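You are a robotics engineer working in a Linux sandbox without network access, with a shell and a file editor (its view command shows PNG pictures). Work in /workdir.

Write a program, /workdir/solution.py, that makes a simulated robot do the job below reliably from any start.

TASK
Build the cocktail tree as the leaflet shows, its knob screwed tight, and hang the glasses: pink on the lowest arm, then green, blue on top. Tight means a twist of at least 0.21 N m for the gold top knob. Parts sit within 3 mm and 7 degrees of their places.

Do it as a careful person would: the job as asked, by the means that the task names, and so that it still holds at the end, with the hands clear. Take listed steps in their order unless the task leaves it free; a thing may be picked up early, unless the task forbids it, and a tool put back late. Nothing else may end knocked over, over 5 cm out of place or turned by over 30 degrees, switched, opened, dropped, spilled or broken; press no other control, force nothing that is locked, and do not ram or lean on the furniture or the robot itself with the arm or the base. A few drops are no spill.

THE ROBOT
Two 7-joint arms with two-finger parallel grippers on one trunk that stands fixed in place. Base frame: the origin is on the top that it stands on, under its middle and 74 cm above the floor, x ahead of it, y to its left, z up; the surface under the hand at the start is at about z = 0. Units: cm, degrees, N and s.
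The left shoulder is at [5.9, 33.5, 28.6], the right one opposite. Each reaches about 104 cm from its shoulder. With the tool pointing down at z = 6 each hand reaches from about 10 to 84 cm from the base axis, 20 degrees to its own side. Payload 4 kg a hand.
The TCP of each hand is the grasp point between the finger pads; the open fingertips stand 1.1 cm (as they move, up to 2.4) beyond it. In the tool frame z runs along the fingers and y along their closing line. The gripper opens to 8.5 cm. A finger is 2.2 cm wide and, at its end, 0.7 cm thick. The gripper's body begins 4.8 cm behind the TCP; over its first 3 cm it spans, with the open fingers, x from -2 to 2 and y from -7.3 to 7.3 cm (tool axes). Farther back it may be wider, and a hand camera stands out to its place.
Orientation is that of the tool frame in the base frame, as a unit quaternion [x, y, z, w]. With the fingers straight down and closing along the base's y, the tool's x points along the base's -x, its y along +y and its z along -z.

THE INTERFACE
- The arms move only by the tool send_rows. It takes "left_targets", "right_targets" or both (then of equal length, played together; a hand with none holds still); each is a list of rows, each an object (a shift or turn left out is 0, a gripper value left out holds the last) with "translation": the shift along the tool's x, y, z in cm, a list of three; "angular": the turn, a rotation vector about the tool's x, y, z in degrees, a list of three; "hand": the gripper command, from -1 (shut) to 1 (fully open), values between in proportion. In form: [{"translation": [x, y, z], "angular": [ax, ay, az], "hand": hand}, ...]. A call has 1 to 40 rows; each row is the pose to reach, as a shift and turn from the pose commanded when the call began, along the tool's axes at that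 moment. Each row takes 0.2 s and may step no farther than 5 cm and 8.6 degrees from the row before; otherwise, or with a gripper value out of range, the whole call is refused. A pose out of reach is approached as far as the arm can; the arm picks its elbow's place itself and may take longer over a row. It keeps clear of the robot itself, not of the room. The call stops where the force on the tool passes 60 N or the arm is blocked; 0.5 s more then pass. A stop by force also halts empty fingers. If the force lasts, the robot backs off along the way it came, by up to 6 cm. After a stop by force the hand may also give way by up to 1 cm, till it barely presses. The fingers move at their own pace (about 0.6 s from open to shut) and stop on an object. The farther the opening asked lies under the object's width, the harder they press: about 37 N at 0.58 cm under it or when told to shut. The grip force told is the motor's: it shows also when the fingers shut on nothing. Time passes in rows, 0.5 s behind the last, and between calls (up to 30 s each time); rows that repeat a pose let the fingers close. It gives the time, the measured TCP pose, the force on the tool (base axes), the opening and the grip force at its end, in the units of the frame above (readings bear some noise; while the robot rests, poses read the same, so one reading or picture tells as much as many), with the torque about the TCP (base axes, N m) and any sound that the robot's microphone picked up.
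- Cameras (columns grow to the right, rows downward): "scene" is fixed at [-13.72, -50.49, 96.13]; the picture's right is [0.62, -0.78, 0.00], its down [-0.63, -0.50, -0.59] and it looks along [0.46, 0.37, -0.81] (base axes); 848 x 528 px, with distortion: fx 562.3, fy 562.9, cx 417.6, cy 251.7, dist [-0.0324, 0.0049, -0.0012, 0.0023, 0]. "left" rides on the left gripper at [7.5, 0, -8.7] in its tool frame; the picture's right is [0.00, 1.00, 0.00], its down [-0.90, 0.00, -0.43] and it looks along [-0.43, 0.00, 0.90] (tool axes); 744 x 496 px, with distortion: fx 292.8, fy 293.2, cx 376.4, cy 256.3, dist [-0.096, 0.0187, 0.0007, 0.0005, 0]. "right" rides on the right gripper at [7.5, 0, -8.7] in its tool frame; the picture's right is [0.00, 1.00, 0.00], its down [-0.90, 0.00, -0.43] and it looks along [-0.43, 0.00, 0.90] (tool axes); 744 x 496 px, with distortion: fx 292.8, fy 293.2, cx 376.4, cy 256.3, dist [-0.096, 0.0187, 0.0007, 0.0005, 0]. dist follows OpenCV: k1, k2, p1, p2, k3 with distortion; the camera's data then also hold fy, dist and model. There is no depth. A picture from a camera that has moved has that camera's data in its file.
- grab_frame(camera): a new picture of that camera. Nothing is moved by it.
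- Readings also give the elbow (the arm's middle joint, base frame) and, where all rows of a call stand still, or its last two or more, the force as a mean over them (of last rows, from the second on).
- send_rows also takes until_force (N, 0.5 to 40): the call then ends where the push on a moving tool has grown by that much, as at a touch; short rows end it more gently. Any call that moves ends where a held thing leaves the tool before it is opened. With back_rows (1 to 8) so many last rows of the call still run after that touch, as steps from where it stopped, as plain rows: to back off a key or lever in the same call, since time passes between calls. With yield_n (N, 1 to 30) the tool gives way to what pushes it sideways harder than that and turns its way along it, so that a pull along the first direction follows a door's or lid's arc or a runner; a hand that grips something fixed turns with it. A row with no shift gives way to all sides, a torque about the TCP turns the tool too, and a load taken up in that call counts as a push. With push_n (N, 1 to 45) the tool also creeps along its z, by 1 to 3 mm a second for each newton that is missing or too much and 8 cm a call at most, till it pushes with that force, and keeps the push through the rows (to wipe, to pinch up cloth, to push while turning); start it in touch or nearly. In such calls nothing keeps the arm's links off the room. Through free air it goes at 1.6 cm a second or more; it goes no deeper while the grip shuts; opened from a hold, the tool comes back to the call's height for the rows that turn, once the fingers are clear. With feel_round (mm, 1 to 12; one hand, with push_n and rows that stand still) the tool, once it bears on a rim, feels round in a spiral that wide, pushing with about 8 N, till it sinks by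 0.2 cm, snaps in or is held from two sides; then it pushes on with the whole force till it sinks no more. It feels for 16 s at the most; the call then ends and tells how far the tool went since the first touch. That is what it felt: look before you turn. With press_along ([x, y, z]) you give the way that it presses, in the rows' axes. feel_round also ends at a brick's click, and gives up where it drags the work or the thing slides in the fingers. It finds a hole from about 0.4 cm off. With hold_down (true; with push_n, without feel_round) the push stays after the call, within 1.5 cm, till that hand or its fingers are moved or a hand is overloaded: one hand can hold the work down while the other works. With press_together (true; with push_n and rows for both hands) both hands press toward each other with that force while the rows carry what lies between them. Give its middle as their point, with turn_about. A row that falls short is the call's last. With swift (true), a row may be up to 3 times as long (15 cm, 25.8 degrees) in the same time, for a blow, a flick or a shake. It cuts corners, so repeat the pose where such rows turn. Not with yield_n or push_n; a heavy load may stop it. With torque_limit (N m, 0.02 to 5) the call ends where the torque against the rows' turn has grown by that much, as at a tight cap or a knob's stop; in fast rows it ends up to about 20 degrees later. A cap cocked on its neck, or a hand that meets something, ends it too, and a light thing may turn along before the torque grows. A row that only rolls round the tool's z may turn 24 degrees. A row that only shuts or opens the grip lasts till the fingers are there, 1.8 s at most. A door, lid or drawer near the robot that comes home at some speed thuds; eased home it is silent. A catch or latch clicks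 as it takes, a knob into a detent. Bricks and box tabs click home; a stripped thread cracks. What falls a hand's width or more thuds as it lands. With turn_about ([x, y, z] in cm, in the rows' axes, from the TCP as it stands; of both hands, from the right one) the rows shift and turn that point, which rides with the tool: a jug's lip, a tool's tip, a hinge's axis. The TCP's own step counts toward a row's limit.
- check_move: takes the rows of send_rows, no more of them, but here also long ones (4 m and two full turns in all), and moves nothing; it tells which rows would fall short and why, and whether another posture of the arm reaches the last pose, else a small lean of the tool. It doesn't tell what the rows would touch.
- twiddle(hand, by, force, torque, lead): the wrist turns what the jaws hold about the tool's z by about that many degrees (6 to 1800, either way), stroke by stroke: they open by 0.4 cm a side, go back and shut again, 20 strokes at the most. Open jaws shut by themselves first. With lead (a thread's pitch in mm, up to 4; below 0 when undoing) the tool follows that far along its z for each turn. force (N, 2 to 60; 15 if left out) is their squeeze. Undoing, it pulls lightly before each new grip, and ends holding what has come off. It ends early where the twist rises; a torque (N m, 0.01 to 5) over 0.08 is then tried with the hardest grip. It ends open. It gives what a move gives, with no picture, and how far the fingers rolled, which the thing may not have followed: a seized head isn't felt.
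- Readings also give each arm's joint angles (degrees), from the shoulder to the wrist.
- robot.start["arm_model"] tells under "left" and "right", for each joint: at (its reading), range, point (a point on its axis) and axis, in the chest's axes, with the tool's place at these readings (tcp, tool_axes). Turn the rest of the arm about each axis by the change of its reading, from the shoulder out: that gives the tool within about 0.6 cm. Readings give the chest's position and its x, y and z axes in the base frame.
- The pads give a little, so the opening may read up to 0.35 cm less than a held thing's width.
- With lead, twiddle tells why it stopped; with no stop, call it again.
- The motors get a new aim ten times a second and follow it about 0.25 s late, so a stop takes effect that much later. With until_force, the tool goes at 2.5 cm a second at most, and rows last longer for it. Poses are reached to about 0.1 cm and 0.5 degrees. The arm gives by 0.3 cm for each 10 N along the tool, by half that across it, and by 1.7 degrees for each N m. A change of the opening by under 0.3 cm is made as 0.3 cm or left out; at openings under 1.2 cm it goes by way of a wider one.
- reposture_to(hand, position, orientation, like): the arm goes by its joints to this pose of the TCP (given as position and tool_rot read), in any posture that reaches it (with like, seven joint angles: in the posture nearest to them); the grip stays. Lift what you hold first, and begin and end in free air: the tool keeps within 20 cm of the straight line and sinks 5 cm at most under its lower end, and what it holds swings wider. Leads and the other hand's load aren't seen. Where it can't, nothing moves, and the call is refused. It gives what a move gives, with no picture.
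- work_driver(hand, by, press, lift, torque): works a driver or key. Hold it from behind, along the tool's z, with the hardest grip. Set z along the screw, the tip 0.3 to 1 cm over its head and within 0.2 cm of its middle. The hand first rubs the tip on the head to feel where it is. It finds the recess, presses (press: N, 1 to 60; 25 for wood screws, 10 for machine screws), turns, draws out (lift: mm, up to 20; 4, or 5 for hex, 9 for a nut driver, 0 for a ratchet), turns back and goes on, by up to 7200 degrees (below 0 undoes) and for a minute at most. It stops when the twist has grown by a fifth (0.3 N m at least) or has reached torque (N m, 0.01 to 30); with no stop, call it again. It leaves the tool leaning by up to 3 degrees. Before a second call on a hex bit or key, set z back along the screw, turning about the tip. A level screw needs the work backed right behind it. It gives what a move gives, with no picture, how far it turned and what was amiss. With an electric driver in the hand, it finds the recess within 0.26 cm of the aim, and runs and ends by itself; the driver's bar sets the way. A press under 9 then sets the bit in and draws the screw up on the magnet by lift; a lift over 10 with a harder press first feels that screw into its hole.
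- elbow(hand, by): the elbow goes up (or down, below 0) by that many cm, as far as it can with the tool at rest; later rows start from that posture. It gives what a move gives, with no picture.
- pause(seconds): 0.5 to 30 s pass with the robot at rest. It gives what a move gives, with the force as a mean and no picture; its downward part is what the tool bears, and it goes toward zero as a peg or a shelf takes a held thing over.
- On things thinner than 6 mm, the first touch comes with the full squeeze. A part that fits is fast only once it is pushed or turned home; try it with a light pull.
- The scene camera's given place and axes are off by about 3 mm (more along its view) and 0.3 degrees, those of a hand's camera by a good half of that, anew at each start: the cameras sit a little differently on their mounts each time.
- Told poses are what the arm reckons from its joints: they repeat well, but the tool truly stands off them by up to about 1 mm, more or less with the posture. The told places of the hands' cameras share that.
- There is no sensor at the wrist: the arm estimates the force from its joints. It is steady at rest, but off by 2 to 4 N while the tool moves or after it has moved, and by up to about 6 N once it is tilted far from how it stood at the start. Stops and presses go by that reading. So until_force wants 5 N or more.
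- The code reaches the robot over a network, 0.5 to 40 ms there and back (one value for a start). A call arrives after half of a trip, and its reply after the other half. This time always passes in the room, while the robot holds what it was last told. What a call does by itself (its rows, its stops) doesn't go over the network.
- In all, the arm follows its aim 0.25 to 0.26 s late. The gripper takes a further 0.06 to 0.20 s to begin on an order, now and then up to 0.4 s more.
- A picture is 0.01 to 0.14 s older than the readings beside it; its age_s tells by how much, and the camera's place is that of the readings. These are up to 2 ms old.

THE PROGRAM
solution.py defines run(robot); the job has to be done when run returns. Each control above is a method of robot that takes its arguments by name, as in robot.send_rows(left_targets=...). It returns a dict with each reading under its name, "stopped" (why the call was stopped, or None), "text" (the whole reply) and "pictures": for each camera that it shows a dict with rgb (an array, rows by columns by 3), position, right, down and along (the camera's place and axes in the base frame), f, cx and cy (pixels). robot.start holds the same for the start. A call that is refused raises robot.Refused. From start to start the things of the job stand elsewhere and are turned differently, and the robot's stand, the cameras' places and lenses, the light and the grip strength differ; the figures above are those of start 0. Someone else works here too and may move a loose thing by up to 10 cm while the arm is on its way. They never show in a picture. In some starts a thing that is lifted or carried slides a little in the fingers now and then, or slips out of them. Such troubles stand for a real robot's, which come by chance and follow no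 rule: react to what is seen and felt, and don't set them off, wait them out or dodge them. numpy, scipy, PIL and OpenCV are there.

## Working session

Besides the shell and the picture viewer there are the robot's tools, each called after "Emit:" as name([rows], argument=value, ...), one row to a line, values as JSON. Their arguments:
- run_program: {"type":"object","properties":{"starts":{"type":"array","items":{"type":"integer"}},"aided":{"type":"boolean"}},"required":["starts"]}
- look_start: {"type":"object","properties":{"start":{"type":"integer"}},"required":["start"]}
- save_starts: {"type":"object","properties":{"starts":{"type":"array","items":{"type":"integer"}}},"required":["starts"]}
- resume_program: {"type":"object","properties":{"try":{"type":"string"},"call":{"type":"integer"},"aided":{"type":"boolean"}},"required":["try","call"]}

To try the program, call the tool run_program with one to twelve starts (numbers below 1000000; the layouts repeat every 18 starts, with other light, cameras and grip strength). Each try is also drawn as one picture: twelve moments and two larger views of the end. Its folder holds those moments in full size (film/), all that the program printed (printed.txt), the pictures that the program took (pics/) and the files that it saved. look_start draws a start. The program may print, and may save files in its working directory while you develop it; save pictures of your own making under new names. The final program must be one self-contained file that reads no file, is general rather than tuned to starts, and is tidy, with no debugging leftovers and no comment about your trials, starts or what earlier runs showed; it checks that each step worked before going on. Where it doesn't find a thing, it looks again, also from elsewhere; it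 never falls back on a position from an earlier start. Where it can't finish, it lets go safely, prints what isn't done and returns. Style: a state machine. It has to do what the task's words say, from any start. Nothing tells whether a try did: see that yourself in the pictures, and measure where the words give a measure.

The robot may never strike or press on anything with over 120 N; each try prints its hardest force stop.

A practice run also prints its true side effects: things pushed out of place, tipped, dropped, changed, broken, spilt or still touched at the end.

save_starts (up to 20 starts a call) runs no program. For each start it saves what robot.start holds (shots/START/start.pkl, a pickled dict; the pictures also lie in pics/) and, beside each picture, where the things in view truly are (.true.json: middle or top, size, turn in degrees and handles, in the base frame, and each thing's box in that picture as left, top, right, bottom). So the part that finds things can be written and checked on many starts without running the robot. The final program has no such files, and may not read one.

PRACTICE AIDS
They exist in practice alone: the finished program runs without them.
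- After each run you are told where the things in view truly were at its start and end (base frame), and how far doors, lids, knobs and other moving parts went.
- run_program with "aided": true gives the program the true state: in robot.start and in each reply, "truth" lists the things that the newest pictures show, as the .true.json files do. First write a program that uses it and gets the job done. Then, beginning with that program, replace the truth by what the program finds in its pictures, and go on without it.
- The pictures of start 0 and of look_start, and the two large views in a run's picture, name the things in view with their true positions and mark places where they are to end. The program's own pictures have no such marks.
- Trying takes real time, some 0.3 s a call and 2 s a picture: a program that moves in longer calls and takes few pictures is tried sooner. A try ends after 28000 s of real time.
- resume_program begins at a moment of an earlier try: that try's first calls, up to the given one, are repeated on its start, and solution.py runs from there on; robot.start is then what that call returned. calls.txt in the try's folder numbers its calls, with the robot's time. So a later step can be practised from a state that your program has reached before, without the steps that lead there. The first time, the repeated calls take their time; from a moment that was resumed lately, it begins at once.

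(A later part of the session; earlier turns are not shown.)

```bash
cd /workdir && cat src/50_find.py dev/hook.py dev/build.sh
```

```text
# ---------------------------------------------------------------- finding things

CLUTTER_HEIGHT = 9.0


class Mosaic:
    """What some views show, laid on level planes over the table."""
    CELL = 0.5
    XS, YS = np.arange(-6, 78, CELL), np.arange(-130, 130, CELL)
    PRINT, LIGHT, SEEN = len(TINTS) + np.arange(3)      # the channels that follow the tints

    def __init__(self, views, others=tinted([])):
        self.layers, self.sources = {}, []
        for view in views:
            light = np.log(view.brightness + 0.1)
            detail = np.clip(np.abs(light - cv2.GaussianBlur(light, (0, 0), 3)) / 0.08 - 0.4, 0, 1)
            images = [looks / np.float32(255) for looks in view.looks] + [detail, light, np.ones_like(light)]
            self.sources.append((view, view.depths(others), images))

    def layer(self, height):
        """Each channel's sum over the views that see a cell."""
        if height not in self.layers:
            cells = np.stack(np.broadcast_arrays(self.XS[:, None], self.YS, height), -1).astype(np.float32)
            total = 0
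            for view, depths, images in self.sources:
                pixels = view.project(cells)
                seen = view.shows(pixels) & (np.linalg.norm(cells - view.origin, axis=-1) < depths[view.index(pixels)])
                total = total + np.array([view.sample(image, pixels) for image in images]) * seen
            self.layers[height] = total
        return self.layers[height]

    def mean(self, channel, points):
        """For a set of points moved to each cell: the mean of a channel there, and how many views see them."""
        steps, heights = np.round(points[:, :2] / self.CELL).astype(int), np.round(points[:, 2]).astype(int)
        reach, sums = np.abs(steps).max(0), 0
        for height in np.unique(heights):
            kernel = np.zeros(2 * reach + 1, np.float32)
            np.add.at(kernel, tuple((steps[heights == height] + reach).T), 1 / len(points))
            sums = sums + np.array([cv2.filter2D(plane, -1, kernel, borderType=cv2.BORDER_CONSTANT)
                                    for plane in self.layer(height)[[channel, self.SEEN]]])
        return sums[0] / np.maximum(sums[1], 0.01), sums[1]

    def peaks(self, channel, patterns, count, apart, weights):
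        """The best matches (score, pose) of patterns: each a pose, points where the channel is high, and where low."""
        best, which = np.zeros(weights.shape), np.zeros(weights.shape, int)
        for k, (pose, inside, outside) in enumerate(patterns):
            (high, seen), (low, seen_outside) = self.mean(channel, inside), self.mean(channel, outside)
            seen = np.maximum(np.minimum(seen, seen_outside), 0)
            scores = weights * (high - low) * seen / (seen + 0.3)
            which[scores > best] = k
            best = np.maximum(best, scores)
        found = []
        for _ in range(count):
            i, j = np.unravel_index(best.argmax(), best.shape)
            found.append((best[i, j], shifted(patterns[which[i, j]][0], (self.XS[i], self.YS[j], 0))))
            best[self.distances(self.XS[i], self.YS[j]) < apart] = 0
        return found

    @classmethod
    def distances(cls, x, y):
        return np.hypot(cls.XS[:, None] - x, cls.YS - y)

    def crease(self, axis, start, end, along):
        """The place of the darkest straight line between start and end on an axis; start if none is plain."""
        light, seen = np.moveaxis(self.layer(0)[[self.LIGHT, self.SEEN]], 1 + axis, 1)[..., along]
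        light = np.where(seen > 0, light / np.maximum(seen, 1), np.nan)
        dips = np.minimum(light[:-10], light[10:]) - light[5:-5]
        places = (self.XS, self.YS)[axis][5:-5]
        darkness = np.nan_to_num(np.clip(dips, -0.15, 0.15)).mean(1) * ((places >= start) & (places <= end))
        return places[darkness.argmax()] if darkness.max() > 0.03 else start


def leaflet_border(inset):
    """Points along the front edge and the sides of a leaflet's sloping face, so far inside them."""
    front = [(inset, y, 0) for y in np.arange(-20, 20.1, 1.5)]
    sides = [(z * LEAFLET_SLOPE + x, side * (LEAFLET_WIDTH / 2 - inset), z)
             for z in range(1, 26, 4) for side in (-1, 1) for x in (-0.25, 0.25)]
    return np.array(front + sides)


def leaflet_face(spacing=4):
    return np.array([(z * LEAFLET_SLOPE, y, z) for z in range(1, 26, 4) for y in np.arange(-18, 18.1, spacing)])


def find_room(views):
    """The leaflets, by their print and bright border, and the walls, by the creases at their feet."""
    mosaic = Mosaic(views)
    turns = [upright((0, 0, 0), yaw) for yaw in np.arange(-7.5, 8, 1.5)]
    patterns = [(pose, carry(pose, leaflet_border(0.6)), carry(pose, leaflet_border(-1.0))) for pose in turns]
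    weights = mosaic.mean(mosaic.PRINT, leaflet_face(1))[0] * (mosaic.XS[:, None] > 35)
    leaflets = [pose for score, pose in mosaic.peaks(mosaic.LIGHT, patterns, 3, LEAFLET_WIDTH, weights) if score > 0.11]
    if len(leaflets) < 2:
        return None
    rear = max(pose[0, 3] for pose in leaflets) + LEAFLET_DEPTH
    right, *_, left = sorted(pose[1, 3] for pose in leaflets)
    back = mosaic.crease(0, rear - 1.5, rear + 6, (mosaic.YS > right + 24) & (mosaic.YS < left - 24))
    side = mosaic.crease(1, left + 24, left + 50, (mosaic.XS > 12) & (mosaic.XS < 48))
    return Room(back, side, leaflets)


def resting_poses(kind, fallen):
    """How a kind of part can rest on the table, about its middle."""
    if kind == "arm":
        return [upright((0, 0, 0), yaw) for yaw in range(0, 180, 6)]
    poses = [np.eye(4)]
    if fallen and kind != "base":
        height, lean = SHAPES[kind].lying
        lying = make_pose((0, 0, height), (0, lean, 0)) @ make_pose((0, 0, -SHAPES[kind].height / 2))
        poses += [upright((0, 0, 0), yaw) @ lying for yaw in range(0, 180 if kind == "spacer" else 360, 20)]
    return poses


def pattern(kind, pose):
    """A resting pose with points on the part, and points around it."""
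    mesh = MESHES[kind]
    own = mesh.tints == mesh.tints[0]
    areas = np.cumsum(np.linalg.norm(mesh.normals[own], axis=1))
    inside = carry(pose, mesh.middles[own][np.searchsorted(areas, np.linspace(0, areas[-1], 300, endpoint=False))])
    steps = np.arange(-14, 14.1, Mosaic.CELL)
    around = np.stack(np.broadcast_arrays(steps[:, None], steps, inside[:, 2].mean()), -1).reshape(-1, 3)
    gaps = np.linalg.norm(around[:, None, :2] - inside[:, :2], axis=-1).min(1)
    return pose, inside, around[(gaps > 1.5) & (gaps < 2.3)]


OUTLINES = {"base": 75, "arm": 85, "spacer": 12, "knob": 12, **dict.fromkeys(COLOURS, 21)}  # cm, seen whole


class Scout:
    """Keeps the bench's things where the pictures show them."""

    def __init__(self, bench):
        self.bench = bench
        self.hunches = []       # missing things as they may lie
        self.looked_at = []     # the spots that a search has had a close look at
        self.log = []
        self.coverage = None    # how many views of the last search saw each cell

    def cover(self, *without):
        """Tinted balls over the leaflets and all known things."""
        bench = self.bench
        balls = [tinted([(*point, 2.8) for point in carry(pose, leaflet_face() + (3, 0, 0))]) for pose in bench.room.leaflets]
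        return np.vstack(balls + [thing.cover() for thing in bench.things() if thing not in without])

    def locate(self, thing, views, search=1.0, rise=0.0):
        """Where a thing that rests on the table lies exactly, and for each view the share borne out and the share seen."""
        mesh, others = MESHES[thing.kind], self.cover(thing)
        turn = 10 if thing.kind == "arm" or lean_of(thing.pose) > 30 else 0
        pose = fit(mesh, thing.pose, views, (1, 1, rise, 0, 0, turn), others, search)
        shares, lengths = np.array([agreement(mesh, pose, view, others) for view in views]).T
        return pose, shares, np.minimum(lengths / OUTLINES[thing.kind], 1)

    def check(self, view):
        """Forgets the loose parts that are no longer where they were; tells whether all are."""
        gone = []
        for thing in self.bench.loose:
            ray = thing.middle() - view.origin
            if view.shows(view.project(thing.middle()), 20) and -ray[2] > 0.35 * np.linalg.norm(ray):
                pose, (share,), (seen,) = self.locate(thing, [view], 0.7)
                aside = np.linalg.norm(np.cross(pose[:3, 3] - thing.pose[:3, 3], unit(ray)))
                if seen > 0.6 and (share < 0.4 or aside > 0.7 + 2 * view.doubt):
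                    gone.append(thing)
        self.bench.loose = [thing for thing in self.bench.loose if thing not in gone]
        return not gone

    def base_is_there(self, view):
        """Whether a view from above shows the base where it was; if not, it counts as missing."""
        bench = self.bench
        pose, (share,), (seen,) = self.locate(bench.base, [view])
        bench.base_found = share > 0.5 or seen < 0.2
        return bench.base_found

    def follow(self, anchor, view, held):
        """Sets the base or an arm right by a close view past a held part; False if it is not there."""
        bench = self.bench
        mesh, parts = (bench.tree_mesh(), bench.tree()) if anchor is bench.base else (MESHES["arm"], [anchor])
        others = np.vstack([self.cover(*parts), held.cover()])
        pose = fit(mesh, anchor.pose, [view], (0.15, 0.15, 0.1, 0, 0, 2), others, 0.6)
        share, length = agreement(mesh, pose, view, others)
        if length > 12 and share > 0.45:
            bench.shift(anchor, upright((*pose[:2, 3], anchor.pose[2, 3]), yaw_of(anchor.pose if anchor is bench.base else pose)))
        return length <= 12 or share > 0.45

    def in_place(self, step, views):
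        """Whether the views show a part in its place on the tree; None if they show too little of it."""
        mesh, others = MESHES[step.kind], self.cover(step)
        pose = fit(mesh, step.pose, views, (0.15, 0.15, 0.15, 2, 2, 2), others, 0.5)
        shares, lengths = np.array([agreement(mesh, pose, view, others) for view in views]).T
        if lengths.sum() < 0.25 * OUTLINES[step.kind]:
            return None
        shift, turn = apart(pose, step.pose)
        return shares @ lengths > 0.45 * lengths.sum() and shift < 0.9 and turn < 10

    def in_hand(self, kind, tool, hold, view):
        """The pose in the tool frame at which a view shows a held part, the share borne out, and the cm seen."""
        mesh, others = MESHES[kind], self.cover()
        pose = fit(mesh, tool @ hold, [view], (0.8, 0.06, 0.8, 1, 10, 1), others, 1.0, tool[:3, :3])
        return np.linalg.inv(tool) @ pose, *agreement(mesh, pose, view, others)

    def misalignment(self, view):
        """The shift of a picture, in pixels, that best lays the known things' outlines on it."""
        outlines = [visible_outline(MESHES[thing.kind], thing.pose, view, self.cover(thing))[1:] for thing in self.bench.things()]
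        pixels, normals, tints = map(np.concatenate, zip(*outlines))
        shifts = np.mgrid[-14:15, -14:15].reshape(2, -1).T
        return max(shifts, key=lambda shift: sharpness(view, pixels + shift, normals, tints)) if len(pixels) else shifts[0] * 0

    def measure_tree(self, wide, close):
        """Sets the base's place from two views of the tree, and its turn from the one close above the post."""
        bench, others = self.bench, self.cover(*self.bench.tree())
        mesh, post = bench.tree_mesh(), Mesh(SURFACES["base"][1:])
        pose = fit(MESHES["base"], bench.base.pose, [wide, close], (1, 1, 0, 0, 0, 0), self.cover(bench.base), 0.8)
        if any(part.kind == "arm" for part in bench.fitted):
            turned = [pose @ upright((0, 0, 0), yaw) for yaw in range(0, 180, 3)]
            pose = max(turned, key=lambda pose: agreement(mesh, pose, wide, others)[0])
            pose = fit(mesh, pose, [wide, close], (0.3, 0.3, 0, 0, 0, 3), others, 0.6)
        if len(bench.fitted) < 6:
            centred = fit(post, pose, [close], (0.3, 0.3, 0, 0, 0, 0), search=0.3)
            turns = range(-30, 30, 4) if len(bench.fitted) < 2 else (0,)
            turned = [centred @ upright((0, 0, 0), yaw) for yaw in turns]
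            best = max(turned, key=lambda pose: sharpness(close, *visible_outline(post, pose, close, others)[1:]))
            pose = upright(pose[:3, 3], yaw_of(fit(post, best, [close], (0.3, 0.3, 0.3, 0, 0, 10), search=0.2)))
        bench.shift(bench.base, pose)
        return agreement(bench.tree_mesh(), pose, wide, others)[0] > 0.5

    def search(self, views, fallen):
        """Looks for the missing things. One counts as found once two views show it."""
        bench, self.hunches = self.bench, []
        for kinds in (("base", "arm"), (*COLOURS, "knob", "spacer")):
            if not any(bench.missing(kind) for kind in kinds):
                continue
            mosaic = Mosaic(views, self.cover())
            self.coverage = mosaic.layer(2)[mosaic.SEEN]
            for kind in filter(bench.missing, kinds):
                patterns = [pattern(kind, pose) for pose in resting_poses(kind, fallen)]
                peaks = mosaic.peaks(MESHES[kind].tints[0], patterns, bench.missing(kind) + 4, 3.5, self.free_cells())
                sightings = []
                for score, pose in peaks:
                    if score > 0.28:
                        pose, shares, seen = self.locate(Thing(kind, pose), views)
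                        sightings.append((seen @ (shares - 0.5), seen @ (shares > 0.65), Thing(kind, pose), score))
                for evidence, sights, thing, score in sorted(sightings, key=lambda entry: -entry[0]):
                    self.log.append((kind, thing.middle(), score, evidence, sights, bench.missing(kind)))
                    if not bench.missing(kind) or any(thing.overlaps(known) for known in bench.things()):
                        continue
                    if score > 0.42 and sights > 1.3 and evidence > 0.27 * sights:
                        bench.add(thing)
                    elif evidence > 0.05:
                        self.hunches.append(thing)
        self.hunches = [thing for thing in self.hunches if bench.missing(thing.kind)]

    def next_lookout(self):
        """The spot to look at next: a hunch, or else where the views so far have shown least."""
        spots = [thing.middle() for thing in self.hunches]
        unseen = ndimage.gaussian_filter(self.free_cells() / (1 + self.coverage) ** 2, 10)
        unseen *= Mosaic.YS > sorted(pose[1, 3] for pose in self.bench.room.leaflets)[-2] + 12
        for k in np.argsort(-unseen[::8, ::8], axis=None):
            i, j = np.unravel_index(k, unseen[::8, ::8].shape)
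            spots.append(np.array([Mosaic.XS[8 * i], Mosaic.YS[8 * j], 2]))
        spot = next(spot for spot in spots if all(np.linalg.norm(spot - done) > 9 for done in self.looked_at[-15:]))
        self.looked_at.append(spot)
        return spot

    def free_cells(self):
        """Where the middle of a thing can be: on the table, and not in the leaflets or the robot."""
        room, xs, ys = self.bench.room, Mosaic.XS[:, None], Mosaic.YS
        free = (xs > 0) & (xs < room.back - 0.5) & (ys < room.side - 0.5) & (ys > room.side - 150)
        for pose in room.leaflets:
            ahead, aside = ((xs - pose[0, 3]) * pose[0, k] + (ys - pose[1, 3]) * pose[1, k] for k in (0, 1))
            free &= (ahead < -0.5) | (np.abs(aside) > LEAFLET_WIDTH / 2)
        for x, y, _, _, radius, bottom, _, _ in MAST_SOLIDS + self.bench.body.columns():
            free &= (Mosaic.distances(x, y) > radius + 1) | (bottom > 0)
        return free

    def find_clutter(self, views):
        """Covers with solids whatever else stands out from the table."""
        mosaic = Mosaic(views, self.cover())
        layer = mosaic.layer(1)
        odd = layer[:mosaic.LIGHT].max(0) > 0.55 * layer[mosaic.SEEN] + 0.05
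        odd &= ndimage.binary_erosion(self.free_cells(), iterations=6) & (mosaic.XS[:, None] > 12)
        odd &= mosaic.XS[:, None] < self.bench.room.back - LEAFLET_DEPTH
        for x, y, _, radius, _ in np.vstack([thing.cover() for thing in self.bench.things()]):
            odd &= mosaic.distances(x, y) > radius + 5
        blocks = odd.reshape(len(mosaic.XS) // 8, 8, -1, 8).mean((1, 3)) > 0.15
        spots = [(mosaic.XS[8 * i + 4], mosaic.YS[8 * j + 4]) for i, j in np.argwhere(blocks)]
        self.bench.room.clutter = [(x, y, x, y, 3.0, 0, CLUTTER_HEIGHT, 0.5) for x, y in spots]

# ======== development hooks
import pickle, functools, time as _time
np.set_printoptions(precision=2, suppress=True, linewidth=220)
_KIND={'tree base':'base','short black spacer':'spacer','gold tree arm':'arm','gold top knob':'knob','pink tasting glass':'pink','green tasting glass':'green','blue tasting glass':'blue'}
_LOG=open('log.txt','w'); _J=[None]; _N=[0]; _T=[None]; _STATE=['']
def _log(*a):
    t=_J[0].body.reading['time_s'] if _J[0] else 0
    print(f'{t:6.1f}',*a,file=_LOG,flush=True)
_print=print
def print(*a,**k):
    _print(*a,**k)
    if 'file' not in k: _log('PRINT',*a)
def _near(kind,p):
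    c=[t for t in _T[0] or [] if _KIND.get(t['name'])==kind]
    if not c: return ''
    t=min(c,key=lambda t:np.linalg.norm(np.array(t['centre'])-p)); return f"err {p-np.array(t['centre'])} yaw {t['yaw']} tilt {t['tilt']}"
def _wrap(cls,name,after=None,before=None):
    f=getattr(cls,name)
    @functools.wraps(f)
    def g(self,*a,**k):
        if before: before(self,*a,**k)
        r=f(self,*a,**k)
        if after: after(self,r,*a,**k)
        return r
    setattr(cls,name,g)
def _enter(n):
    def f(j,*a): _J[0]=j; _STATE[0]=n; _log('==',n,j.step.kind if j.step else '',j.hand,f'cpu {_time.process_time():.0f}')
    return f
for _n in [n for n in 'survey search measure_tree choose approach grip carry align insert release screw set_down recover inspect give_up unstick'.split() if hasattr(Job,n)]: _wrap(Job,_n,before=_enter(_n))
_KNOWN=('time_s','left','right','chest')
def _called(b,r,control,hand,target,args):
    d=b.reading; _N[0]+=1; extra=[l for l in d['text'].split('\n') if l and not l.startswith(_KNOWN)]
    if r or extra or 'until_force' in args or control=='twiddle' or 'hand' in str(args.get(hand+'_targets','')):
        _log(f' #{_N[0]}',control,hand,np.array(d[hand+'_position']),'left',(b.tool(hand)[:3,3]-target[:3,3]) if target is not None else '','F',d[hand+'_force'],'gap',d[hand+'_finger_gap'],extra or r or '')
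    if control=='reposture_to':
        e=np.abs(b.joints(hand)-args['like'])
        if e.max()>17 and not r: _log('  posture off',e)
_wrap(Body,'call',_called)
def _look(self,camera):
    r=self.body.robot.grab_frame(camera=camera); _N[0]+=1; _T[0]=r.get('truth'); j=_J[0]; p=dict(r['pictures'][camera]); b=j.bench
    v=self.view(camera,p); p['rgb']=cv2.imencode('.png',p['rgb'])[1]
    pickle.dump(dict(pic=p,truth=r.get('truth'),reading={k:x for k,x in self.body.reading.items() if k not in('pictures','truth')},cam=camera,
        things=[(t.kind,t.pose) for t in b.things()],held=b.held,hold=j.hold,mount=self.mount,shift=self.scene_shift,room=b.room and (b.room.back,b.room.side,b.room.leaflets,b.room.clutter)),open(f'w{_N[0]:03d}_{_STATE[0]}_{camera}.pkl','wb'))
    return v
Eyes.look=_look
_wrap(Scout,'search',lambda s,r,*a,**k:(_log('  missing',[x for x in ('base',*KIT) if s.bench.missing(x)],'hunches',[(t.kind,t.middle()) for t in s.hunches],'| seen',[f'{l[0]}{l[1]} s{l[2]:.2f} e{l[3]:.2f} n{l[4]:.1f}' for l in s.log if l[5] and l[3]>0] if len(s.log)<16 else ''),s.log.clear()))
_wrap(Scout,'next_lookout',lambda s,r:_log('  lookout',r))
_wrap(Scout,'check',lambda s,r,v:r or _log('  CHECK failed; missing',[x for x in KIT if s.bench.missing(x)]))
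_wrap(Scout,'measure_tree',lambda s,r,*a:_log('  tree',r,s.bench.base.pose[:3,3],f'{yaw_of(s.bench.base.pose):.1f}',_near('base',s.bench.base.pose[:3,3]+(0,0,10.35))))
_wrap(Scout,'locate',lambda s,r,t,v,search=1,rise=0:rise and _log(f'  #{_N[0]} locate',t.kind,r[0][:3,3],f'yaw {yaw_of(r[0]):.1f} moved {apart(r[0],t.pose)[0]:.2f}',r[1],r[2],_near(t.kind,Thing(t.kind,r[0]).middle())))
def _inhand(s,r,kind,tool,hold,v):
    j=_J[0]; P=r[0] if _STATE[0]=='grip' else r[0]@j.grip_sight[0]; d=turn_of(P@np.linalg.inv(hold))
    _log(f'  #{_N[0]} in_hand',P[:3,3]-hold[:3,3],d,f'share {r[1]:.2f} len {r[2]:.1f}',_near(kind,Thing(kind,tool@hold).middle()))
_wrap(Scout,'in_hand',_inhand)
_P=[None]
_wrap(Scout,'follow',lambda s,r,a,*x:_log('  follow',r,a.kind,a.pose[:3,3]-_P[0][:3,3],f'{yaw_of(a.pose)-yaw_of(_P[0]):.1f} yaw {yaw_of(a.pose):.1f}',_near(a.kind,a.middle()+(0,0,9.15*(a.kind=='base')))),lambda s,a,*x:_P.__setitem__(0,a.pose))
_wrap(Scout,'in_place',lambda s,r,st,v:_log(f'  #{_N[0]} in_place',st.kind,r,_near(st.kind,st.middle())))
_wrap(Job,'go',lambda j,w,*a,**k:_log(f'  #{_N[0]} at',w.hand,w.waypoints[0][:3,3],f'tilt {(180-lean_of(w.waypoints[0]))*np.sign(w.waypoints[0][2,0]):.0f} cost {w.cost:.1f}'))
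#!/bin/bash
cd /workdir; cat src/[1-6]*.py "$@" > solution.py; python3 -m pyflakes solution.py 2>/dev/null | head; python3 -c "import ast;ast.parse(open('solution.py').read())"; wc -l solution.py
```

Emit:
run_program(starts=[0,1,2], aided=true)

```text
start 0: the program ran to its end; ended at 749 s after 420 calls; force stops 0; side effects: none; picture: runs/013_start0/film.png
truly, at the start (base frame, cm): tree base middle [42.7, 1.9, 10.3], turned -1.0 degrees; short black spacer middle [35.6, -16.8, 2.3], turned -168.0 degrees; gold tree arm middle [9.5, 20.8, 0.6], turned 14.0 degrees; pink tasting glass middle [59.3, -19.0, 3.3], turned -126.0 degrees; pink tasting glass middle [34.6, -26.3, 3.3], turned 53.0 degrees; short black spacer middle [13.0, -38.5, 2.3], turned 26.0 degrees; gold tree arm middle [30.4, 28.7, 0.6], turned -106.0 degrees; green tasting glass middle [29.0, -49.3, 3.3], turned -100.0 degrees; green tasting glass middle [47.4, -44.5, 3.3], turned -173.0 degrees; short black spacer middle [29.6, -10.6, 2.3], turned -100.0 degrees; gold tree arm middle [41.3, 33.6, 0.6], turned -85.0 degrees; blue tasting glass middle [25.0, -19.1, 3.3], turned -158.0 degrees; blue tasting glass middle [17.8, 3.6, 3.3], turned -120.0 degrees; gold top knob middle [32.0, -36.4, 2.2], turned 70.0 degrees; leaflet middle [57.8, 36.9, 13.3], turned -91.0 degrees
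truly, at the end (base frame, cm): tree base middle [42.7, 1.9, 10.3], turned -1.0 degrees; short black spacer middle [42.7, 1.8, 10.3], turned -139.0 degrees; gold tree arm middle [42.8, 1.8, 18.9], turned -121.0 degrees; pink tasting glass middle [38.6, 9.3, 8.6], turned 148.0 degrees; pink tasting glass middle [46.9, -5.6, 8.6], turned -52.0 degrees; short black spacer middle [42.7, 1.8, 16.0], turned 11.0 degrees; gold tree arm middle [42.8, 1.8, 7.5], turned 119.0 degrees; green tasting glass middle [34.2, 2.1, 14.3], turned 108.0 degrees; green tasting glass middle [51.3, 1.6, 14.3], turned -100.0 degrees; short black spacer middle [42.7, 1.9, 4.6], turned -57.0 degrees; gold tree arm middle [42.7, 1.8, 13.2], turned 179.0 degrees; blue tasting glass middle [38.5, -5.4, 20.0], turned -116.0 degrees; blue tasting glass middle [47.2, 9.0, 20.0], turned -1.0 degrees; gold top knob middle [42.7, 1.9, 21.6], turned 60.0 degrees
Setback: the right hand was stopped: stopped in row 2 (right hand): the held thing left the tool; the commanded pose is now the measured one.
The tree is built, its knob is tight and the glasses hang.

start 1: the program ran to its end; ended at 979 s after 532 calls; force stops 30, the hardest at 62 N; side effects: none; picture: runs/013_start1/film.png
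truly, at the start (base frame, cm): tree base middle [26.5, 45.5, 10.3], turned -85.0 degrees; short black spacer middle [27.1, 57.3, 2.3], turned 172.0 degrees; gold tree arm middle [7.0, 59.3, 0.6], turned -132.0 degrees; pink tasting glass middle [18.3, 30.7, 3.3], turned -10.0 degrees; pink tasting glass middle [33.1, 17.4, 3.3], turned -33.0 degrees; short black spacer middle [5.9, 46.0, 2.3], turned 11.0 degrees; gold tree arm middle [24.5, 75.4, 0.6], turned -78.0 degrees; green tasting glass middle [11.5, 21.1, 3.3], turned 141.0 degrees; green tasting glass middle [52.2, 35.4, 3.3], turned 101.0 degrees; short black spacer middle [39.8, 43.2, 2.3], turned -93.0 degrees; gold tree arm middle [36.6, 71.7, 0.6], turned -87.0 degrees; blue tasting glass middle [23.7, 16.8, 3.3], turned -164.0 degrees; blue tasting glass middle [56.5, 17.1, 3.3], turned 130.0 degrees; gold top knob middle [36.3, 25.3, 2.2], turned -124.0 degrees; leaflet middle [53.9, -28.0, 13.3], turned -90.0 degrees
truly, at the end (base frame, cm): tree base middle [26.5, 45.5, 10.3], turned -85.0 degrees; short black spacer middle [26.4, 45.5, 4.7], turned 146.0 degrees; gold tree arm middle [26.4, 45.6, 7.5], turned -84.0 degrees; pink tasting glass middle [18.3, 30.7, 3.3], turned -10.0 degrees; pink tasting glass middle [33.1, 17.4, 3.3], turned -33.0 degrees; short black spacer middle [5.9, 46.0, 2.3], turned 11.0 degrees; gold tree arm middle [24.5, 75.4, 0.6], turned -78.0 degrees; green tasting glass middle [11.5, 21.1, 3.3], turned 141.0 degrees; green tasting glass middle [52.2, 35.4, 3.3], turned 101.0 degrees; short black spacer middle [39.8, 43.2, 2.3], turned -93.0 degrees; gold tree arm middle [36.6, 71.7, 0.6], turned -87.0 degrees; blue tasting glass middle [23.7, 16.8, 3.3],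 turned -164.0 degrees; blue tasting glass middle [56.5, 17.1, 3.3], turned 130.0 degrees; gold top knob middle [36.3, 25.3, 2.2], turned -124.0 degrees
back: the right arm was stopped on its way: stopped (right hand): the force on the tool passed its limit at 60 N (the readings are from after the stop); the commanded pose is now the measured one.
Setback: the right arm was stopped on its way: stopped (right hand): the force on the tool passed its limit at 62 N (the readings are from after the stop); the commanded pose is now the measured one.
Setback: the right arm was stopped on its way: stopped (right hand): the force on the tool passed its limit at 60 N (the readings are from after the stop); the commanded pose is now the measured one.
Setback: the right arm was stopped on its way: stopped (right hand): the force on the tool passed its limit at 60 N (the readings are from after the stop); the commanded pose is now the measured one.
Setback: the right arm was stopped on its way: stopped (right hand): the force on the tool passed its limit at 60 N (the readings are from after the stop); the commanded pose is now the measured one.
Setback: the right arm was stopped on its way: stopped (right hand): the force on the tool passed its limit at 60 N (the readings are from after the stop); the commanded pose is now the measured one.
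Setback: the right arm was stopped on its way: stopped (right hand): the force on the tool passed its limit at 60 N (the readings are from after the stop); the commanded pose is now the measured one.
Setback: the right arm was stopped on its way: stopped (right hand): the force on the tool passed its limit at 60 N (the readings are from after the stop); the commanded pose is now the measured one.
Setback: the right arm was stopped on its way: stopped (right hand): the force on the tool passed its limit at 60 N (the readings are from after the stop); the commanded pose is now the measured one.
Setback: the right arm was stopped on its way: stopped (right hand): the force on the tool passed its limit at 60 N (the readings are from after the stop); the commanded pose is now the measured one.
Setback: the right arm was stopped on its way: stopped (right hand): the force on the tool passed its limit at 60 N (the readings are from after the stop); the commanded pose is now the measured one.
Setback: the right arm was stopped on its way: stopped (right hand): the force on the tool passed its limit at 60 N (the readings are from after the stop); the commanded pose is now the measured one.
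Not done: ['spacer', 'arm', 'spacer', 'arm', 'knob', 'pink', 'pink', 'green', 'green', 'blue', 'blue']

start 2: the program ran to its end; ended at 817 s after 480 calls; force stops 0; side effects: none; picture: runs/013_start2/film.png
truly, at the start (base frame, cm): tree base middle [25.8, 20.9, 10.3], turned 66.0 degrees; short black spacer middle [46.1, 15.3, 2.3], turned 1.0 degrees; gold tree arm middle [7.6, 53.6, 0.6], turned 166.0 degrees; pink tasting glass middle [27.0, 0.8, 3.3], turned 141.0 degrees; pink tasting glass middle [36.2, 3.3, 3.3], turned -4.0 degrees; short black spacer middle [32.4, -14.8, 2.3], turned -157.0 degrees; gold tree arm middle [30.0, 46.7, 0.6], turned -73.0 degrees; green tasting glass middle [13.8, -2.0, 3.3], turned -11.0 degrees; green tasting glass middle [45.1, 8.5, 3.3], turned 151.0 degrees; short black spacer middle [19.8, -12.7, 2.3], turned 174.0 degrees; gold tree arm middle [42.6, 49.7, 0.6], turned -94.0 degrees; blue tasting glass middle [49.6, -22.4, 3.3], turned 160.0 degrees; blue tasting glass middle [51.4, 23.0, 3.3], turned 69.0 degrees; gold top knob middle [42.6, -5.1, 2.2], turned -115.0 degrees; leaflet middle [58.4, 54.2, 13.3], turned -91.0 degrees
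truly, at the end (base frame, cm): tree base middle [25.8, 20.9, 10.3], turned 66.0 degrees; short black spacer middle [25.8, 20.9, 16.0], turned 6.0 degrees; gold tree arm middle [25.8, 20.9, 18.9], turned -54.0 degrees; pink tasting glass middle [34.2, 21.9, 8.6], turned -76.0 degrees; pink tasting glass middle [17.3, 19.9, 8.6], turned -164.0 degrees; short black spacer middle [25.8, 20.9, 4.6], turned 166.0 degrees; gold tree arm middle [25.8, 20.9, 13.2], turned -114.0 degrees; green tasting glass middle [22.2, 13.0, 14.3], turned -142.0 degrees; green tasting glass middle [29.3, 28.8, 14.3], turned -114.0 degrees; short black spacer middle [25.8, 20.9, 10.3], turned 144.0 degrees; gold tree arm middle [25.8, 20.9, 7.5], turned -174.0 degrees; blue tasting glass middle [30.8, 13.9, 20.0], turned -119.0 degrees; blue tasting glass middle [20.9, 27.7, 20.0], turned 104.0 degrees; gold top knob middle [25.8, 20.9, 21.6], turned -125.0 degrees
Setback: the spacer does not go down to its seat.
The tree is built, its knob is tight and the glasses hang.
```

```bash
cd /workdir && cut -c1-230 runs/013_start0/log.txt | head -190
```

```text
   0.0 == survey  left cpu 0
   9.5   missing [] hunches [] | seen 
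   9.5 == search  left cpu 8
   9.5   missing [] hunches [] | seen []
   9.5 == measure_tree  left cpu 8
  29.1   #11 at left [49.13  5.48 30.2 ] tilt 0 cost 0.9
  30.7   tree True [42.76  1.82  0.  ] -0.7 err [ 0.06 -0.08  0.05] yaw -1.0 tilt 0
  30.7 == choose  left cpu 21
  47.1 == approach spacer left cpu 21
  56.2  #20 send_rows right [ 46.66 -32.84  92.18] left [ 0.01  0.   -0.01] F [-0.3, 1.4, -3.4] gap 4.6 
  61.1   #22 at right [29.57 -9.92 14.65] tilt -45 cost 1.5
  61.1   #23 locate spacer [ 29.71 -10.77  -0.34] yaw 0.0 moved 0.37 [0.95] [1.] err [ 0.11 -0.17 -0.39] yaw -100.0 tilt 0
  63.0   #26 locate spacer [ 29.7  -10.74  -0.1 ] yaw 0.0 moved 0.24 [0.9  0.92] [1. 1.] err [ 0.1  -0.14 -0.15] yaw -100.0 tilt 0
  63.0 == grip spacer right cpu 22
  64.9  #27 send_rows right [29.7  -9.93  3.59] left [-0.   -0.04  0.05] F [1.8, 0.0, -0.1] gap 4.6 
  66.4  #28 send_rows right [29.7  -9.93  3.57] left [-0.   -0.04  0.03] F [1.7, -0.1, -0.2] gap 2.44 
  66.4   #29 in_hand [-0.05  0.11 -0.03] [-0.59  1.08  0.71] share 0.97 len 8.2 err [ 0.   -0.18 -0.13] yaw -100.0 tilt 0
  66.4 == carry spacer right cpu 22
  69.2   #33 in_hand [-0.02 -0.03 -0.  ] [ 0.25 -0.03 -0.36] share 1.00 len 8.2 err [-0.02 -0.12 -0.09] yaw -100.0 tilt 0
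  73.1   #35 at right [42.17  2.43 28.85] tilt -45 cost 2.1
  73.1 == align spacer right cpu 22
  73.1   #36 in_hand [-0.02 -0.09  0.  ] [ 0.47 -0.13 -0.51] share 1.00 len 8.2 err [ 0.13 -0.11 -0.12] yaw -56.0 tilt 0
  73.1   follow True base [ 0.07 -0.09  0.  ] -0.0 yaw -0.7 err [ 0.13 -0.17  0.05] yaw -1.0 tilt 0
  74.1   #38 in_hand [ 0.   -0.08 -0.  ] [ 0.24 -0.12 -0.26] share 1.00 len 8.1 err [ 0.1  -0.13 -0.13] yaw -56.0 tilt 0
  74.1   follow True base [-0.08  0.1   0.  ] -0.0 yaw -0.7 err [ 0.05 -0.07  0.05] yaw -1.0 tilt 0
  74.9 == insert spacer right cpu 23
  78.0  #40 send_rows right [42.19  2.41 21.64] left [ 0.04 -0.02 -0.01] F [1.7, -0.9, -1.0] gap 2.44 
  84.7  #41 send_rows right [42.15  2.4   5.97] left [-0.   -0.03 -0.08] F [2.4, -0.8, -0.9] gap 2.44 
  84.7 == release spacer right cpu 23
  86.3  #42 send_rows right [42.14  2.4   6.03] left [-0.01 -0.03 -0.02] F [1.4, -0.3, -1.8] gap 4.64 
  90.0   #46 in_place spacer None err [ 0.05 -0.07 -0.05] yaw -57.0 tilt 0
  90.0 == choose spacer right cpu 23
  90.0 == approach arm right cpu 23
  92.1  #48 send_rows right [42.16  2.44 28.87] left [0.01 0.01 0.02] F [2.7, 0.3, -2.4] gap 3.44 
 100.3   #50 at right [28.93 23.64 13.87] tilt -32 cost 2.1
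 100.3   #51 locate arm [30.49 28.62 -0.12] yaw 74.0 moved 0.20 [1.] [0.81] err [ 0.09 -0.08 -0.12] yaw -106.0 tilt 0
 102.2   #54 locate arm [30.49 28.6  -0.12] yaw 74.0 moved 0.02 [1. 1.] [0.81 0.58] err [ 0.09 -0.1  -0.12] yaw -106.0 tilt 0
 102.2 == grip arm right cpu 23
 104.2  #55 send_rows right [29.06 23.7   2.76] left [-0.02  0.02  0.01] F [0.2, 1.4, 1.4] gap 3.44 
 105.7  #56 send_rows right [29.08 23.69  2.74] left [-0.    0.01 -0.01] F [0.8, 0.7, 0.2] gap 1.2 
 105.7   #57 in_hand [-0.07 -0.   -0.11] [ 0.16 -0.11 -0.21] share 1.00 len 24.4 err [-0.03 -0.1  -0.14] yaw -106.0 tilt 0
 105.7 == carry arm right cpu 24
 108.6   #61 in_hand [ 0.01 -0.02 -0.01] [ 0.4  -0.17 -0.01] share 0.94 len 21.1 err [-0.02 -0.09 -0.15] yaw -106.0 tilt 0
 116.4   #63 at right [40.24  6.28 28.07] tilt -32 cost 1.7
 116.4 == align arm right cpu 24
 116.4   #64 in_hand [-0.09  0.03  0.01] [ 0.13 -0.34  0.46] share 0.72 len 22.9 err [-0.05 -0.05 -0.08] yaw 119.0 tilt 0
 116.4   follow True base [ 0.01 -0.06  0.  ] -0.0 yaw -0.7 err [ 0.06 -0.13  0.05] yaw -1.0 tilt 0
 117.5   #66 in_hand [-0.07  0.01  0.05] [0.15 0.14 0.57] share 0.75 len 21.4 err [-0.03  0.02 -0.1 ] yaw 119.0 tilt 0
 117.5   follow True base [0.01 0.02 0.  ] -0.0 yaw -0.7 err [ 0.07 -0.12  0.05] yaw -1.0 tilt 0
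 117.5 == insert arm right cpu 24
 120.7  #67 send_rows right [40.24  6.28 20.88] left [-0.03  0.04  0.01] F [-0.3, -0.3, -1.0] gap 1.2 
 125.7  #68 send_rows right [40.22  6.3   9.82] left [-0.05  0.06  0.05] F [-1.3, 1.5, -0.6] gap 1.2 
 125.7 == release arm right cpu 24
 127.2  #69 send_rows right [40.26  6.25  9.8 ] left [-0.01  0.01  0.03] F [0.1, -0.8, 0.8] gap 3.4 
 130.3   #73 in_place arm True err [-0.03 -0.02  0.  ] yaw 119.0 tilt 0
 130.3 == choose arm right cpu 24
 130.3 == approach spacer right cpu 24
 132.9  #75 send_rows right [40.29  6.25 28.08] left [0.02 0.01 0.01] F [1.4, 2.3, -2.1] gap 4.6 
 138.3   #78 at right [ 35.35 -16.19  14.65] tilt -45 cost 1.6
 138.3   #79 locate spacer [ 35.67 -16.96  -0.05] yaw 0.0 moved 0.12 [0.93] [1.] err [ 0.07 -0.16 -0.1 ] yaw -168.0 tilt 0
 140.2   #82 locate spacer [ 35.67 -16.93  -0.01] yaw 0.0 moved 0.05 [0.93 0.95] [1. 1.] err [ 0.07 -0.13 -0.06] yaw -168.0 tilt 0
 140.2 == grip spacer right cpu 25
 142.2  #83 send_rows right [ 35.44 -16.09   3.6 ] left [-0.01  0.02 -0.04] F [1.7, -0.4, 0.2] gap 4.6 
 143.7  #84 send_rows right [ 35.43 -16.15   3.57] left [-0.02 -0.04 -0.07] F [1.4, -0.1, 0.3] gap 2.48 
 143.7   #85 in_hand [-0.07  0.09  0.01] [-1.    1.26  0.35] share 0.99 len 8.4 err [ 0.05 -0.17 -0.13] yaw -168.0 tilt 0
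 143.7 == carry spacer right cpu 25
 146.7   #89 in_hand [ 0.02 -0.03 -0.08] [ 1.73 -0.4  -0.11] share 1.00 len 8.2 err [ 0.02 -0.13 -0.09] yaw -168.0 tilt 0
 150.5   #91 at right [42.18  2.39 28.85] tilt -45 cost 2.5
 150.5 == align spacer right cpu 26
 150.5   #92 in_hand [ 0.03 -0.04 -0.07] [ 0.14 -0.25 -0.73] share 1.00 len 8.2 err [ 0.04 -0.11 -0.04] yaw -139.0 tilt 0
 150.5   follow True base [ 0.01 -0.02  0.  ] -0.0 yaw -0.7 err [ 0.08 -0.14  0.05] yaw -1.0 tilt 0
 151.6   #94 in_hand [ 0.01 -0.06 -0.08] [ 0.1  -0.21 -0.71] share 1.00 len 8.1 err [ 0.05 -0.13 -0.13] yaw -139.0 tilt 0
 151.6   follow True base [ 0.06 -0.06  0.  ] -0.0 yaw -0.7 err [ 0.14 -0.2   0.05] yaw -1.0 tilt 0
 153.1 == insert spacer right cpu 26
 156.2  #97 send_rows right [42.28  2.31 21.62] left [ 0.03 -0.   -0.03] F [1.4, -0.5, -1.1] gap 2.48 
 160.7  #98 send_rows right [42.23  2.29 11.71] left [-0.02 -0.02 -0.04] F [1.0, -1.4, 0.8] gap 2.48 
 160.7 == release spacer right cpu 26
 162.0  #99 send_rows right [42.23  2.29 11.7 ] left [-0.02 -0.02 -0.05] F [1.0, -1.6, 1.0] gap 4.56 
 165.3   #103 in_place spacer None err [ 0.14 -0.1  -0.05] yaw -139.0 tilt 0
 165.3 == choose spacer right cpu 26
 165.3 == approach arm right cpu 26
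 167.8  #105 send_rows right [42.24  2.29 28.81] left [-0.01 -0.02 -0.04] F [1.3, 0.1, -2.2] gap 3.36 
 173.9   #106 at right [14.37 21.78 13.87] tilt -32 cost 2.1
 173.9   #107 locate arm [ 9.64 20.64 -0.04] yaw 13.5 moved 0.25 [1.] [0.81] err [ 0.14 -0.16 -0.04] yaw 14.0 tilt 0
 175.9   #110 locate arm [ 9.65 20.64 -0.01] yaw 13.5 moved 0.03 [1.   0.93] [0.82 0.58] err [ 0.15 -0.16 -0.01] yaw 14.0 tilt 0
 175.9 == grip arm right cpu 27
 177.9  #111 send_rows right [14.61 21.87  2.85] left [-0.01  0.03 -0.01] F [2.8, 0.4, 2.7] gap 3.36 
 179.4  #112 send_rows right [14.61 21.85  2.86] left [-0.01  0.01  0.  ] F [3.4, -0.4, 2.9] gap 1.2 
 179.4   #113 in_hand [-0.02  0.06 -0.02] [ 0.49 -0.14  0.51] share 0.95 len 24.7 err [ 0.15 -0.04 -0.03] yaw 13.0 tilt 0
 179.4 == carry arm right cpu 27
 180.5  #114 send_rows right [14.61 21.85  6.34] left [-0.01  0.01 -0.02] F [-0.5, 1.2, 2.1] gap 0.0 ['stopped in row 2 (right hand): the held thing left the tool; the commanded pose is now the measured one']
 180.5 PRINT Setback: the right hand was stopped: stopped in row 2 (right hand): the held thing left the tool; the commanded pose is now the measured one.
 180.5 == recover arm right cpu 27
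 182.0  #115 send_rows right [14.61 21.85  6.34] left [0. 0. 0.] F [-0.3, 1.3, 2.0] gap 3.4 
 183.9 == search arm right cpu 27
 183.9   missing [] hunches [] | seen ['arm[ 9.95 21.    0.6 ] s0.74 e0.78 n1.6']
 183.9 == measure_tree arm right cpu 29
 187.2  #120 send_rows right [14.65 21.83 13.82] left [ 0.03 -0.01 -0.04] F [1.5, -1.1, 0.1] gap 8.52 
 189.6   #121 at right [36.35  5.45 30.2 ] tilt 0 cost 0.8
 191.2   tree True [42.86  1.6   0.  ] -0.6 err [ 0.16 -0.3   0.05] yaw -1.0 tilt 0
 191.2 == choose arm right cpu 29
 194.5 == approach arm right cpu 30
 202.8  #131 send_rows left [47.23 17.88 89.99] left [0.01 0.01 0.01] F [-0.3, -0.6, -0.7] gap 3.4 
 208.3   #133 at left [41.64 28.75 13.88] tilt -20 cost 2.3
 208.3   #134 locate arm [41.28 33.57 -0.07] yaw 95.1 moved 0.15 [1.] [0.81] err [-0.02 -0.03 -0.07] yaw -85.0 tilt 0
 210.2   #137 locate arm [41.27 33.57 -0.07] yaw 95.1 moved 0.01 [1. 1.] [0.82 0.66] err [-0.03 -0.03 -0.07] yaw -85.0 tilt 0
 210.2 == grip arm left cpu 31
 212.2  #138 send_rows left [41.65 28.89  2.79] left [-0.04  0.02 -0.02] F [0.7, 0.3, -0.4] gap 3.4 
 213.8  #139 send_rows left [41.64 28.89  2.78] left [-0.05  0.02 -0.03] F [0.6, 0.3, -0.2] gap 1.2 
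 213.8   #140 in_hand [ 0.02  0.01 -0.08] [0.49 0.26 0.27] share 1.00 len 27.2 err [-0.01 -0.01 -0.09] yaw -85.0 tilt 0
 213.8 == carry arm left cpu 31
 216.6   #144 in_hand [-0.01  0.02 -0.01] [-0.2  -0.19 -0.26] share 1.00 len 27.0 err [-0.01 -0.   -0.05] yaw -85.0 tilt 0
 221.6   #146 at left [38.14  1.64 28.08] tilt -20 cost 1.4
 221.6 == align arm left cpu 31
 221.6   #147 in_hand [-0.11 -0.01 -0.01] [-0.44 -0.2  -0.17] share 0.98 len 20.5 err [-0.08  0.01 -0.13] yaw 179.0 tilt 0
 221.6   follow True base [-0.1   0.19  0.  ] -0.0 yaw -0.6 err [ 0.05 -0.11  0.05] yaw -1.0 tilt 0
 222.7   #149 in_hand [-0.05 -0.03  0.  ] [-0.13 -0.   -0.36] share 0.98 len 19.5 err [-0.04 -0.02 -0.1 ] yaw 179.0 tilt 0
 222.7   follow True base [-0.04  0.01  0.  ] -0.0 yaw -0.6 err [ 0.01 -0.1   0.05] yaw -1.0 tilt 0
 222.7 == insert arm left cpu 31
 225.9  #150 send_rows left [38.    1.92 20.89] left [0.01 0.07 0.01] F [-0.8, 1.2, -1.8] gap 1.2 
 228.6  #151 send_rows left [38.01  1.89 15.48] left [ 0.02  0.04 -0.  ] F [-0.4, 0.9, -2.2] gap 1.2 
 228.6 == release arm left cpu 31
 229.9  #152 send_rows left [38.    1.89 15.48] left [ 0.01  0.04 -0.  ] F [-0.6, 1.1, -1.2] gap 3.44 
 232.6   #156 in_place arm True err [0.01 0.   0.  ] yaw 179.0 tilt 0
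 232.6 == choose arm left cpu 31
 232.6 == approach spacer left cpu 31
 241.6  #159 send_rows right [ 46.62 -32.85  92.15] left [-0.03 -0.01 -0.04] F [-1.0, 3.0, -3.4] gap 4.64 
 247.9   #161 at right [ 13.61 -39.25  14.65] tilt -45 cost 3.7
 247.9   #162 locate spacer [ 12.98 -38.54  -0.1 ] yaw 0.0 moved 0.15 [1.] [1.] err [-0.02 -0.04 -0.15] yaw 26.0 tilt 0
 249.8   #165 locate spacer [ 13.   -38.58  -0.04] yaw 0.0 moved 0.07 [1. 1.] [1. 1.] err [-0.   -0.08 -0.09] yaw 26.0 tilt 0
 249.8 == grip spacer right cpu 32
 251.8  #166 send_rows right [ 13.58 -39.17   3.64] left [-0.02  0.01  0.03] F [2.0, -0.8, 4.1] gap 4.64 
 253.3  #167 send_rows right [ 13.58 -39.18   3.64] left [-0.02 -0.    0.03] F [1.6, 0.2, 3.9] gap 2.44 
 253.3   #168 in_hand [-0.04  0.04  0.15] [ 0.35  1.54 -0.38] share 1.00 len 8.4 err [-0.02  0.02 -0.06] yaw 26.0 tilt 0
 253.3 == carry spacer right cpu 32
 256.1   #172 in_hand [ 0.05 -0.01 -0.04] [ 0.16  0.   -0.15] share 1.00 len 8.4 err [-0.04 -0.04 -0.01] yaw 26.0 tilt 0
 260.9   #174 at right [43.13  1.06 28.85] tilt -45 cost 2.8
 260.9 == align spacer right cpu 33
 260.9   #175 in_hand [ 0.06 -0.03 -0.1 ] [ 0.28 -0.04 -0.28] share 1.00 len 8.3 err [-0.01 -0.07 -0.01] yaw 11.0 tilt 0
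 260.9   follow True base [ 0.08 -0.08  0.  ] -0.0 yaw -0.6 err [ 0.09 -0.18  0.05] yaw -1.0 tilt 0
 261.9   #177 in_hand [ 0.03 -0.02 -0.09] [ 0.52 -0.23 -0.53] share 1.00 len 8.4 err [-0.02 -0.05 -0.09] yaw 11.0 tilt 0
 261.9   follow True base [-0.03  0.    0.  ] -0.0 yaw -0.6 err [ 0.06 -0.18  0.05] yaw -1.0 tilt 0
 261.9 == insert spacer right cpu 33
 265.1  #178 send_rows right [43.17  1.04 21.67] left [-0.01  0.06  0.02] F [0.2, 2.7, 2.8] gap 2.44 
 267.3  #179 send_rows right [43.11  1.01 17.41] left [-0.07  0.03 -0.04] F [0.6, 1.1, 4.2] gap 2.44 
 267.3 == release spacer right cpu 33
 268.6  #180 send_rows right [43.15  0.95 17.42] left [-0.03 -0.03 -0.03] F [1.7, 2.2, 3.5] gap 4.64 
 271.4   #184 in_place spacer True err [ 0.06 -0.08 -0.05] yaw 11.0 tilt 0
 271.4 == choose spacer right cpu 33
 271.4 == approach arm right cpu 33
 273.5  #186 send_rows right [43.12  0.97 28.84] left [-0.06 -0.01 -0.01] F [1.8, 3.0, 0.6] gap 3.44 
 276.4   #187 at right [14.93 22.16 13.87] tilt -32 cost 1.7
 276.4   #188 locate arm [ 9.94 20.99 -0.05] yaw 13.1 moved 0.05 [1.] [0.81] err [ 0.14 -0.11 -0.05] yaw 13.0 tilt 0
 278.4   #191 locate arm [ 9.93 20.99  0.  ] yaw 13.2 moved 0.05 [1.   0.92] [0.8  0.58] err [ 0.13 -0.11  0.  ] yaw 13.0 tilt 0
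 278.4 == grip arm right cpu 34
 280.4  #192 send_rows right [14.91 22.15  2.88] left [-0.   -0.    0.01] F [2.1, -0.6, 2.8] gap 3.44 
 281.9  #193 send_rows right [14.93 22.16  2.9 ] left [0.02 0.01 0.03] F [2.0, -1.1, 2.9] gap 1.2 
 281.9   #194 in_hand [-0.01  0.04  0.04] [ 0.21 -0.04  0.59] share 0.96 len 24.7 err [0.15 0.02 0.03] yaw 13.0 tilt 0
 281.9 == carry arm right cpu 34
 284.7   #198 in_hand [-0.02  0.   -0.07] [ 0.11 -0.28 -0.03] share 0.91 len 24.6 err [ 0.12  0.01 -0.04] yaw 13.0 tilt 0
 290.9   #200 at right [40.16 -2.68 28.07] tilt -32 cost 1.4
 290.9 == align arm right cpu 34
 290.9   #201 in_hand [ 0.02 -0.03  0.02] [-0.08  0.11 -0.7 ] share 0.84 len 18.7 err [-0.05 -0.1  -0.01] yaw -120.0 tilt 0
 290.9   follow True base [-0.04 -0.07  0.  ] -0.0 yaw -0.6 err [ 0.02 -0.24  0.05] yaw -1.0 tilt 0
 292.1   #203 in_hand [ 0.04 -0.04  0.03] [-0.23  0.24 -0.6 ] share 0.80 len 15.1 err [-0.11 -0.13  0.  ] yaw -120.0 tilt 0
 292.1   follow True base [-0.01  0.05  0.  ] -0.0 yaw -0.6 err [ 0.   -0.2   0.05] yaw -1.0 tilt 0
 292.1 == insert arm right cpu 34
 295.1  #204 send_rows right [40.09 -2.67 21.2 ] left [-0.01  0.03  0.03] F [0.1, 1.9, 0.3] gap 1.2 
 295.1 == release arm right cpu 34
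 296.6  #205 send_rows right [40.09 -2.67 21.2 ] left [-0.01  0.03  0.03] F [0.7, 1.4, 1.0] gap 3.4 
 299.0   #209 in_place arm True err [-0.1 -0.1  0. ] yaw -121.0 tilt 0
 299.0 == choose arm right cpu 34
 299.0 == approach knob right cpu 34
 301.5  #211 send_rows right [40.04 -2.69 28.03] left [-0.06  0.01 -0.04] F [-0.4, 1.8, 0.3] gap 5.4 
 308.3   #213 at right [ 32.12 -36.88  14.83] tilt -20 cost 1.9
 308.3   #214 locate knob [ 32.01 -36.62   0.09] yaw 0.0 moved 0.16 [1.] [1.] err [ 0.01 -0.22  0.04] yaw 70.0 tilt 0
 310.2   #217 locate knob [ 32.01 -36.62   0.09] yaw 0.0 moved 0.00 [1. 1.] [1. 1.] err [ 0.01 -0.22  0.04] yaw 70.0 tilt 0
 310.2 == grip knob right cpu 36
 312.2  #218 send_rows right [ 32.19 -37.03   3.88] left [-0.02 -0.06 -0.04] F [2.4, -0.5, 1.8] gap 5.4 
 314.5  #220 send_rows right [ 32.21 -36.96   3.95] left [-0.02 -0.05 -0.  ] F [0.9, -0.2, 2.7] gap 3.12 
 314.5   #221 in_hand [ 0.02 -0.01  0.18] [0.32 1.82 0.02] share 0.89 len 9.2 err [ 0.1  -0.2   0.07] yaw 71.0 tilt 0
 314.5 == carry knob right cpu 36
 317.3   #225 in_hand [-0.02  0.06 -0.01] [-0.78 -0.43  0.41] share 0.72 len 9.2 err [ 0.09 -0.22  0.12] yaw 70.0 tilt 0
 320.5   #226 at right [42.99  1.41 29.03] tilt -20 cost 2.5
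 320.5 == align knob right cpu 36
 320.5   #227 in_hand [-0.    0.08  0.01] [-0.26  0.45  0.15] share 0.80 len 9.3 err [ 0.18 -0.17  0.11] yaw 85.0 tilt 0
 320.5   follow True base [ 0.11 -0.07  0.  ] -0.0 yaw -0.6 err [ 0.11 -0.27  0.05] yaw -1.0 tilt 0
 321.6   #229 in_hand [-0.03  0.05 -0.09] [ 0.19 -1.76 -0.33] share 0.56 len 6.9 err [ 0.11 -0.15  0.04] yaw 85.0 tilt 0
 321.6   follow True base [0.02 0.01 0.  ] -0.0 yaw -0.6 err [ 0.13 -0.25  0.05] yaw -1.0 tilt 0
 321.6 == insert knob right cpu 36
```

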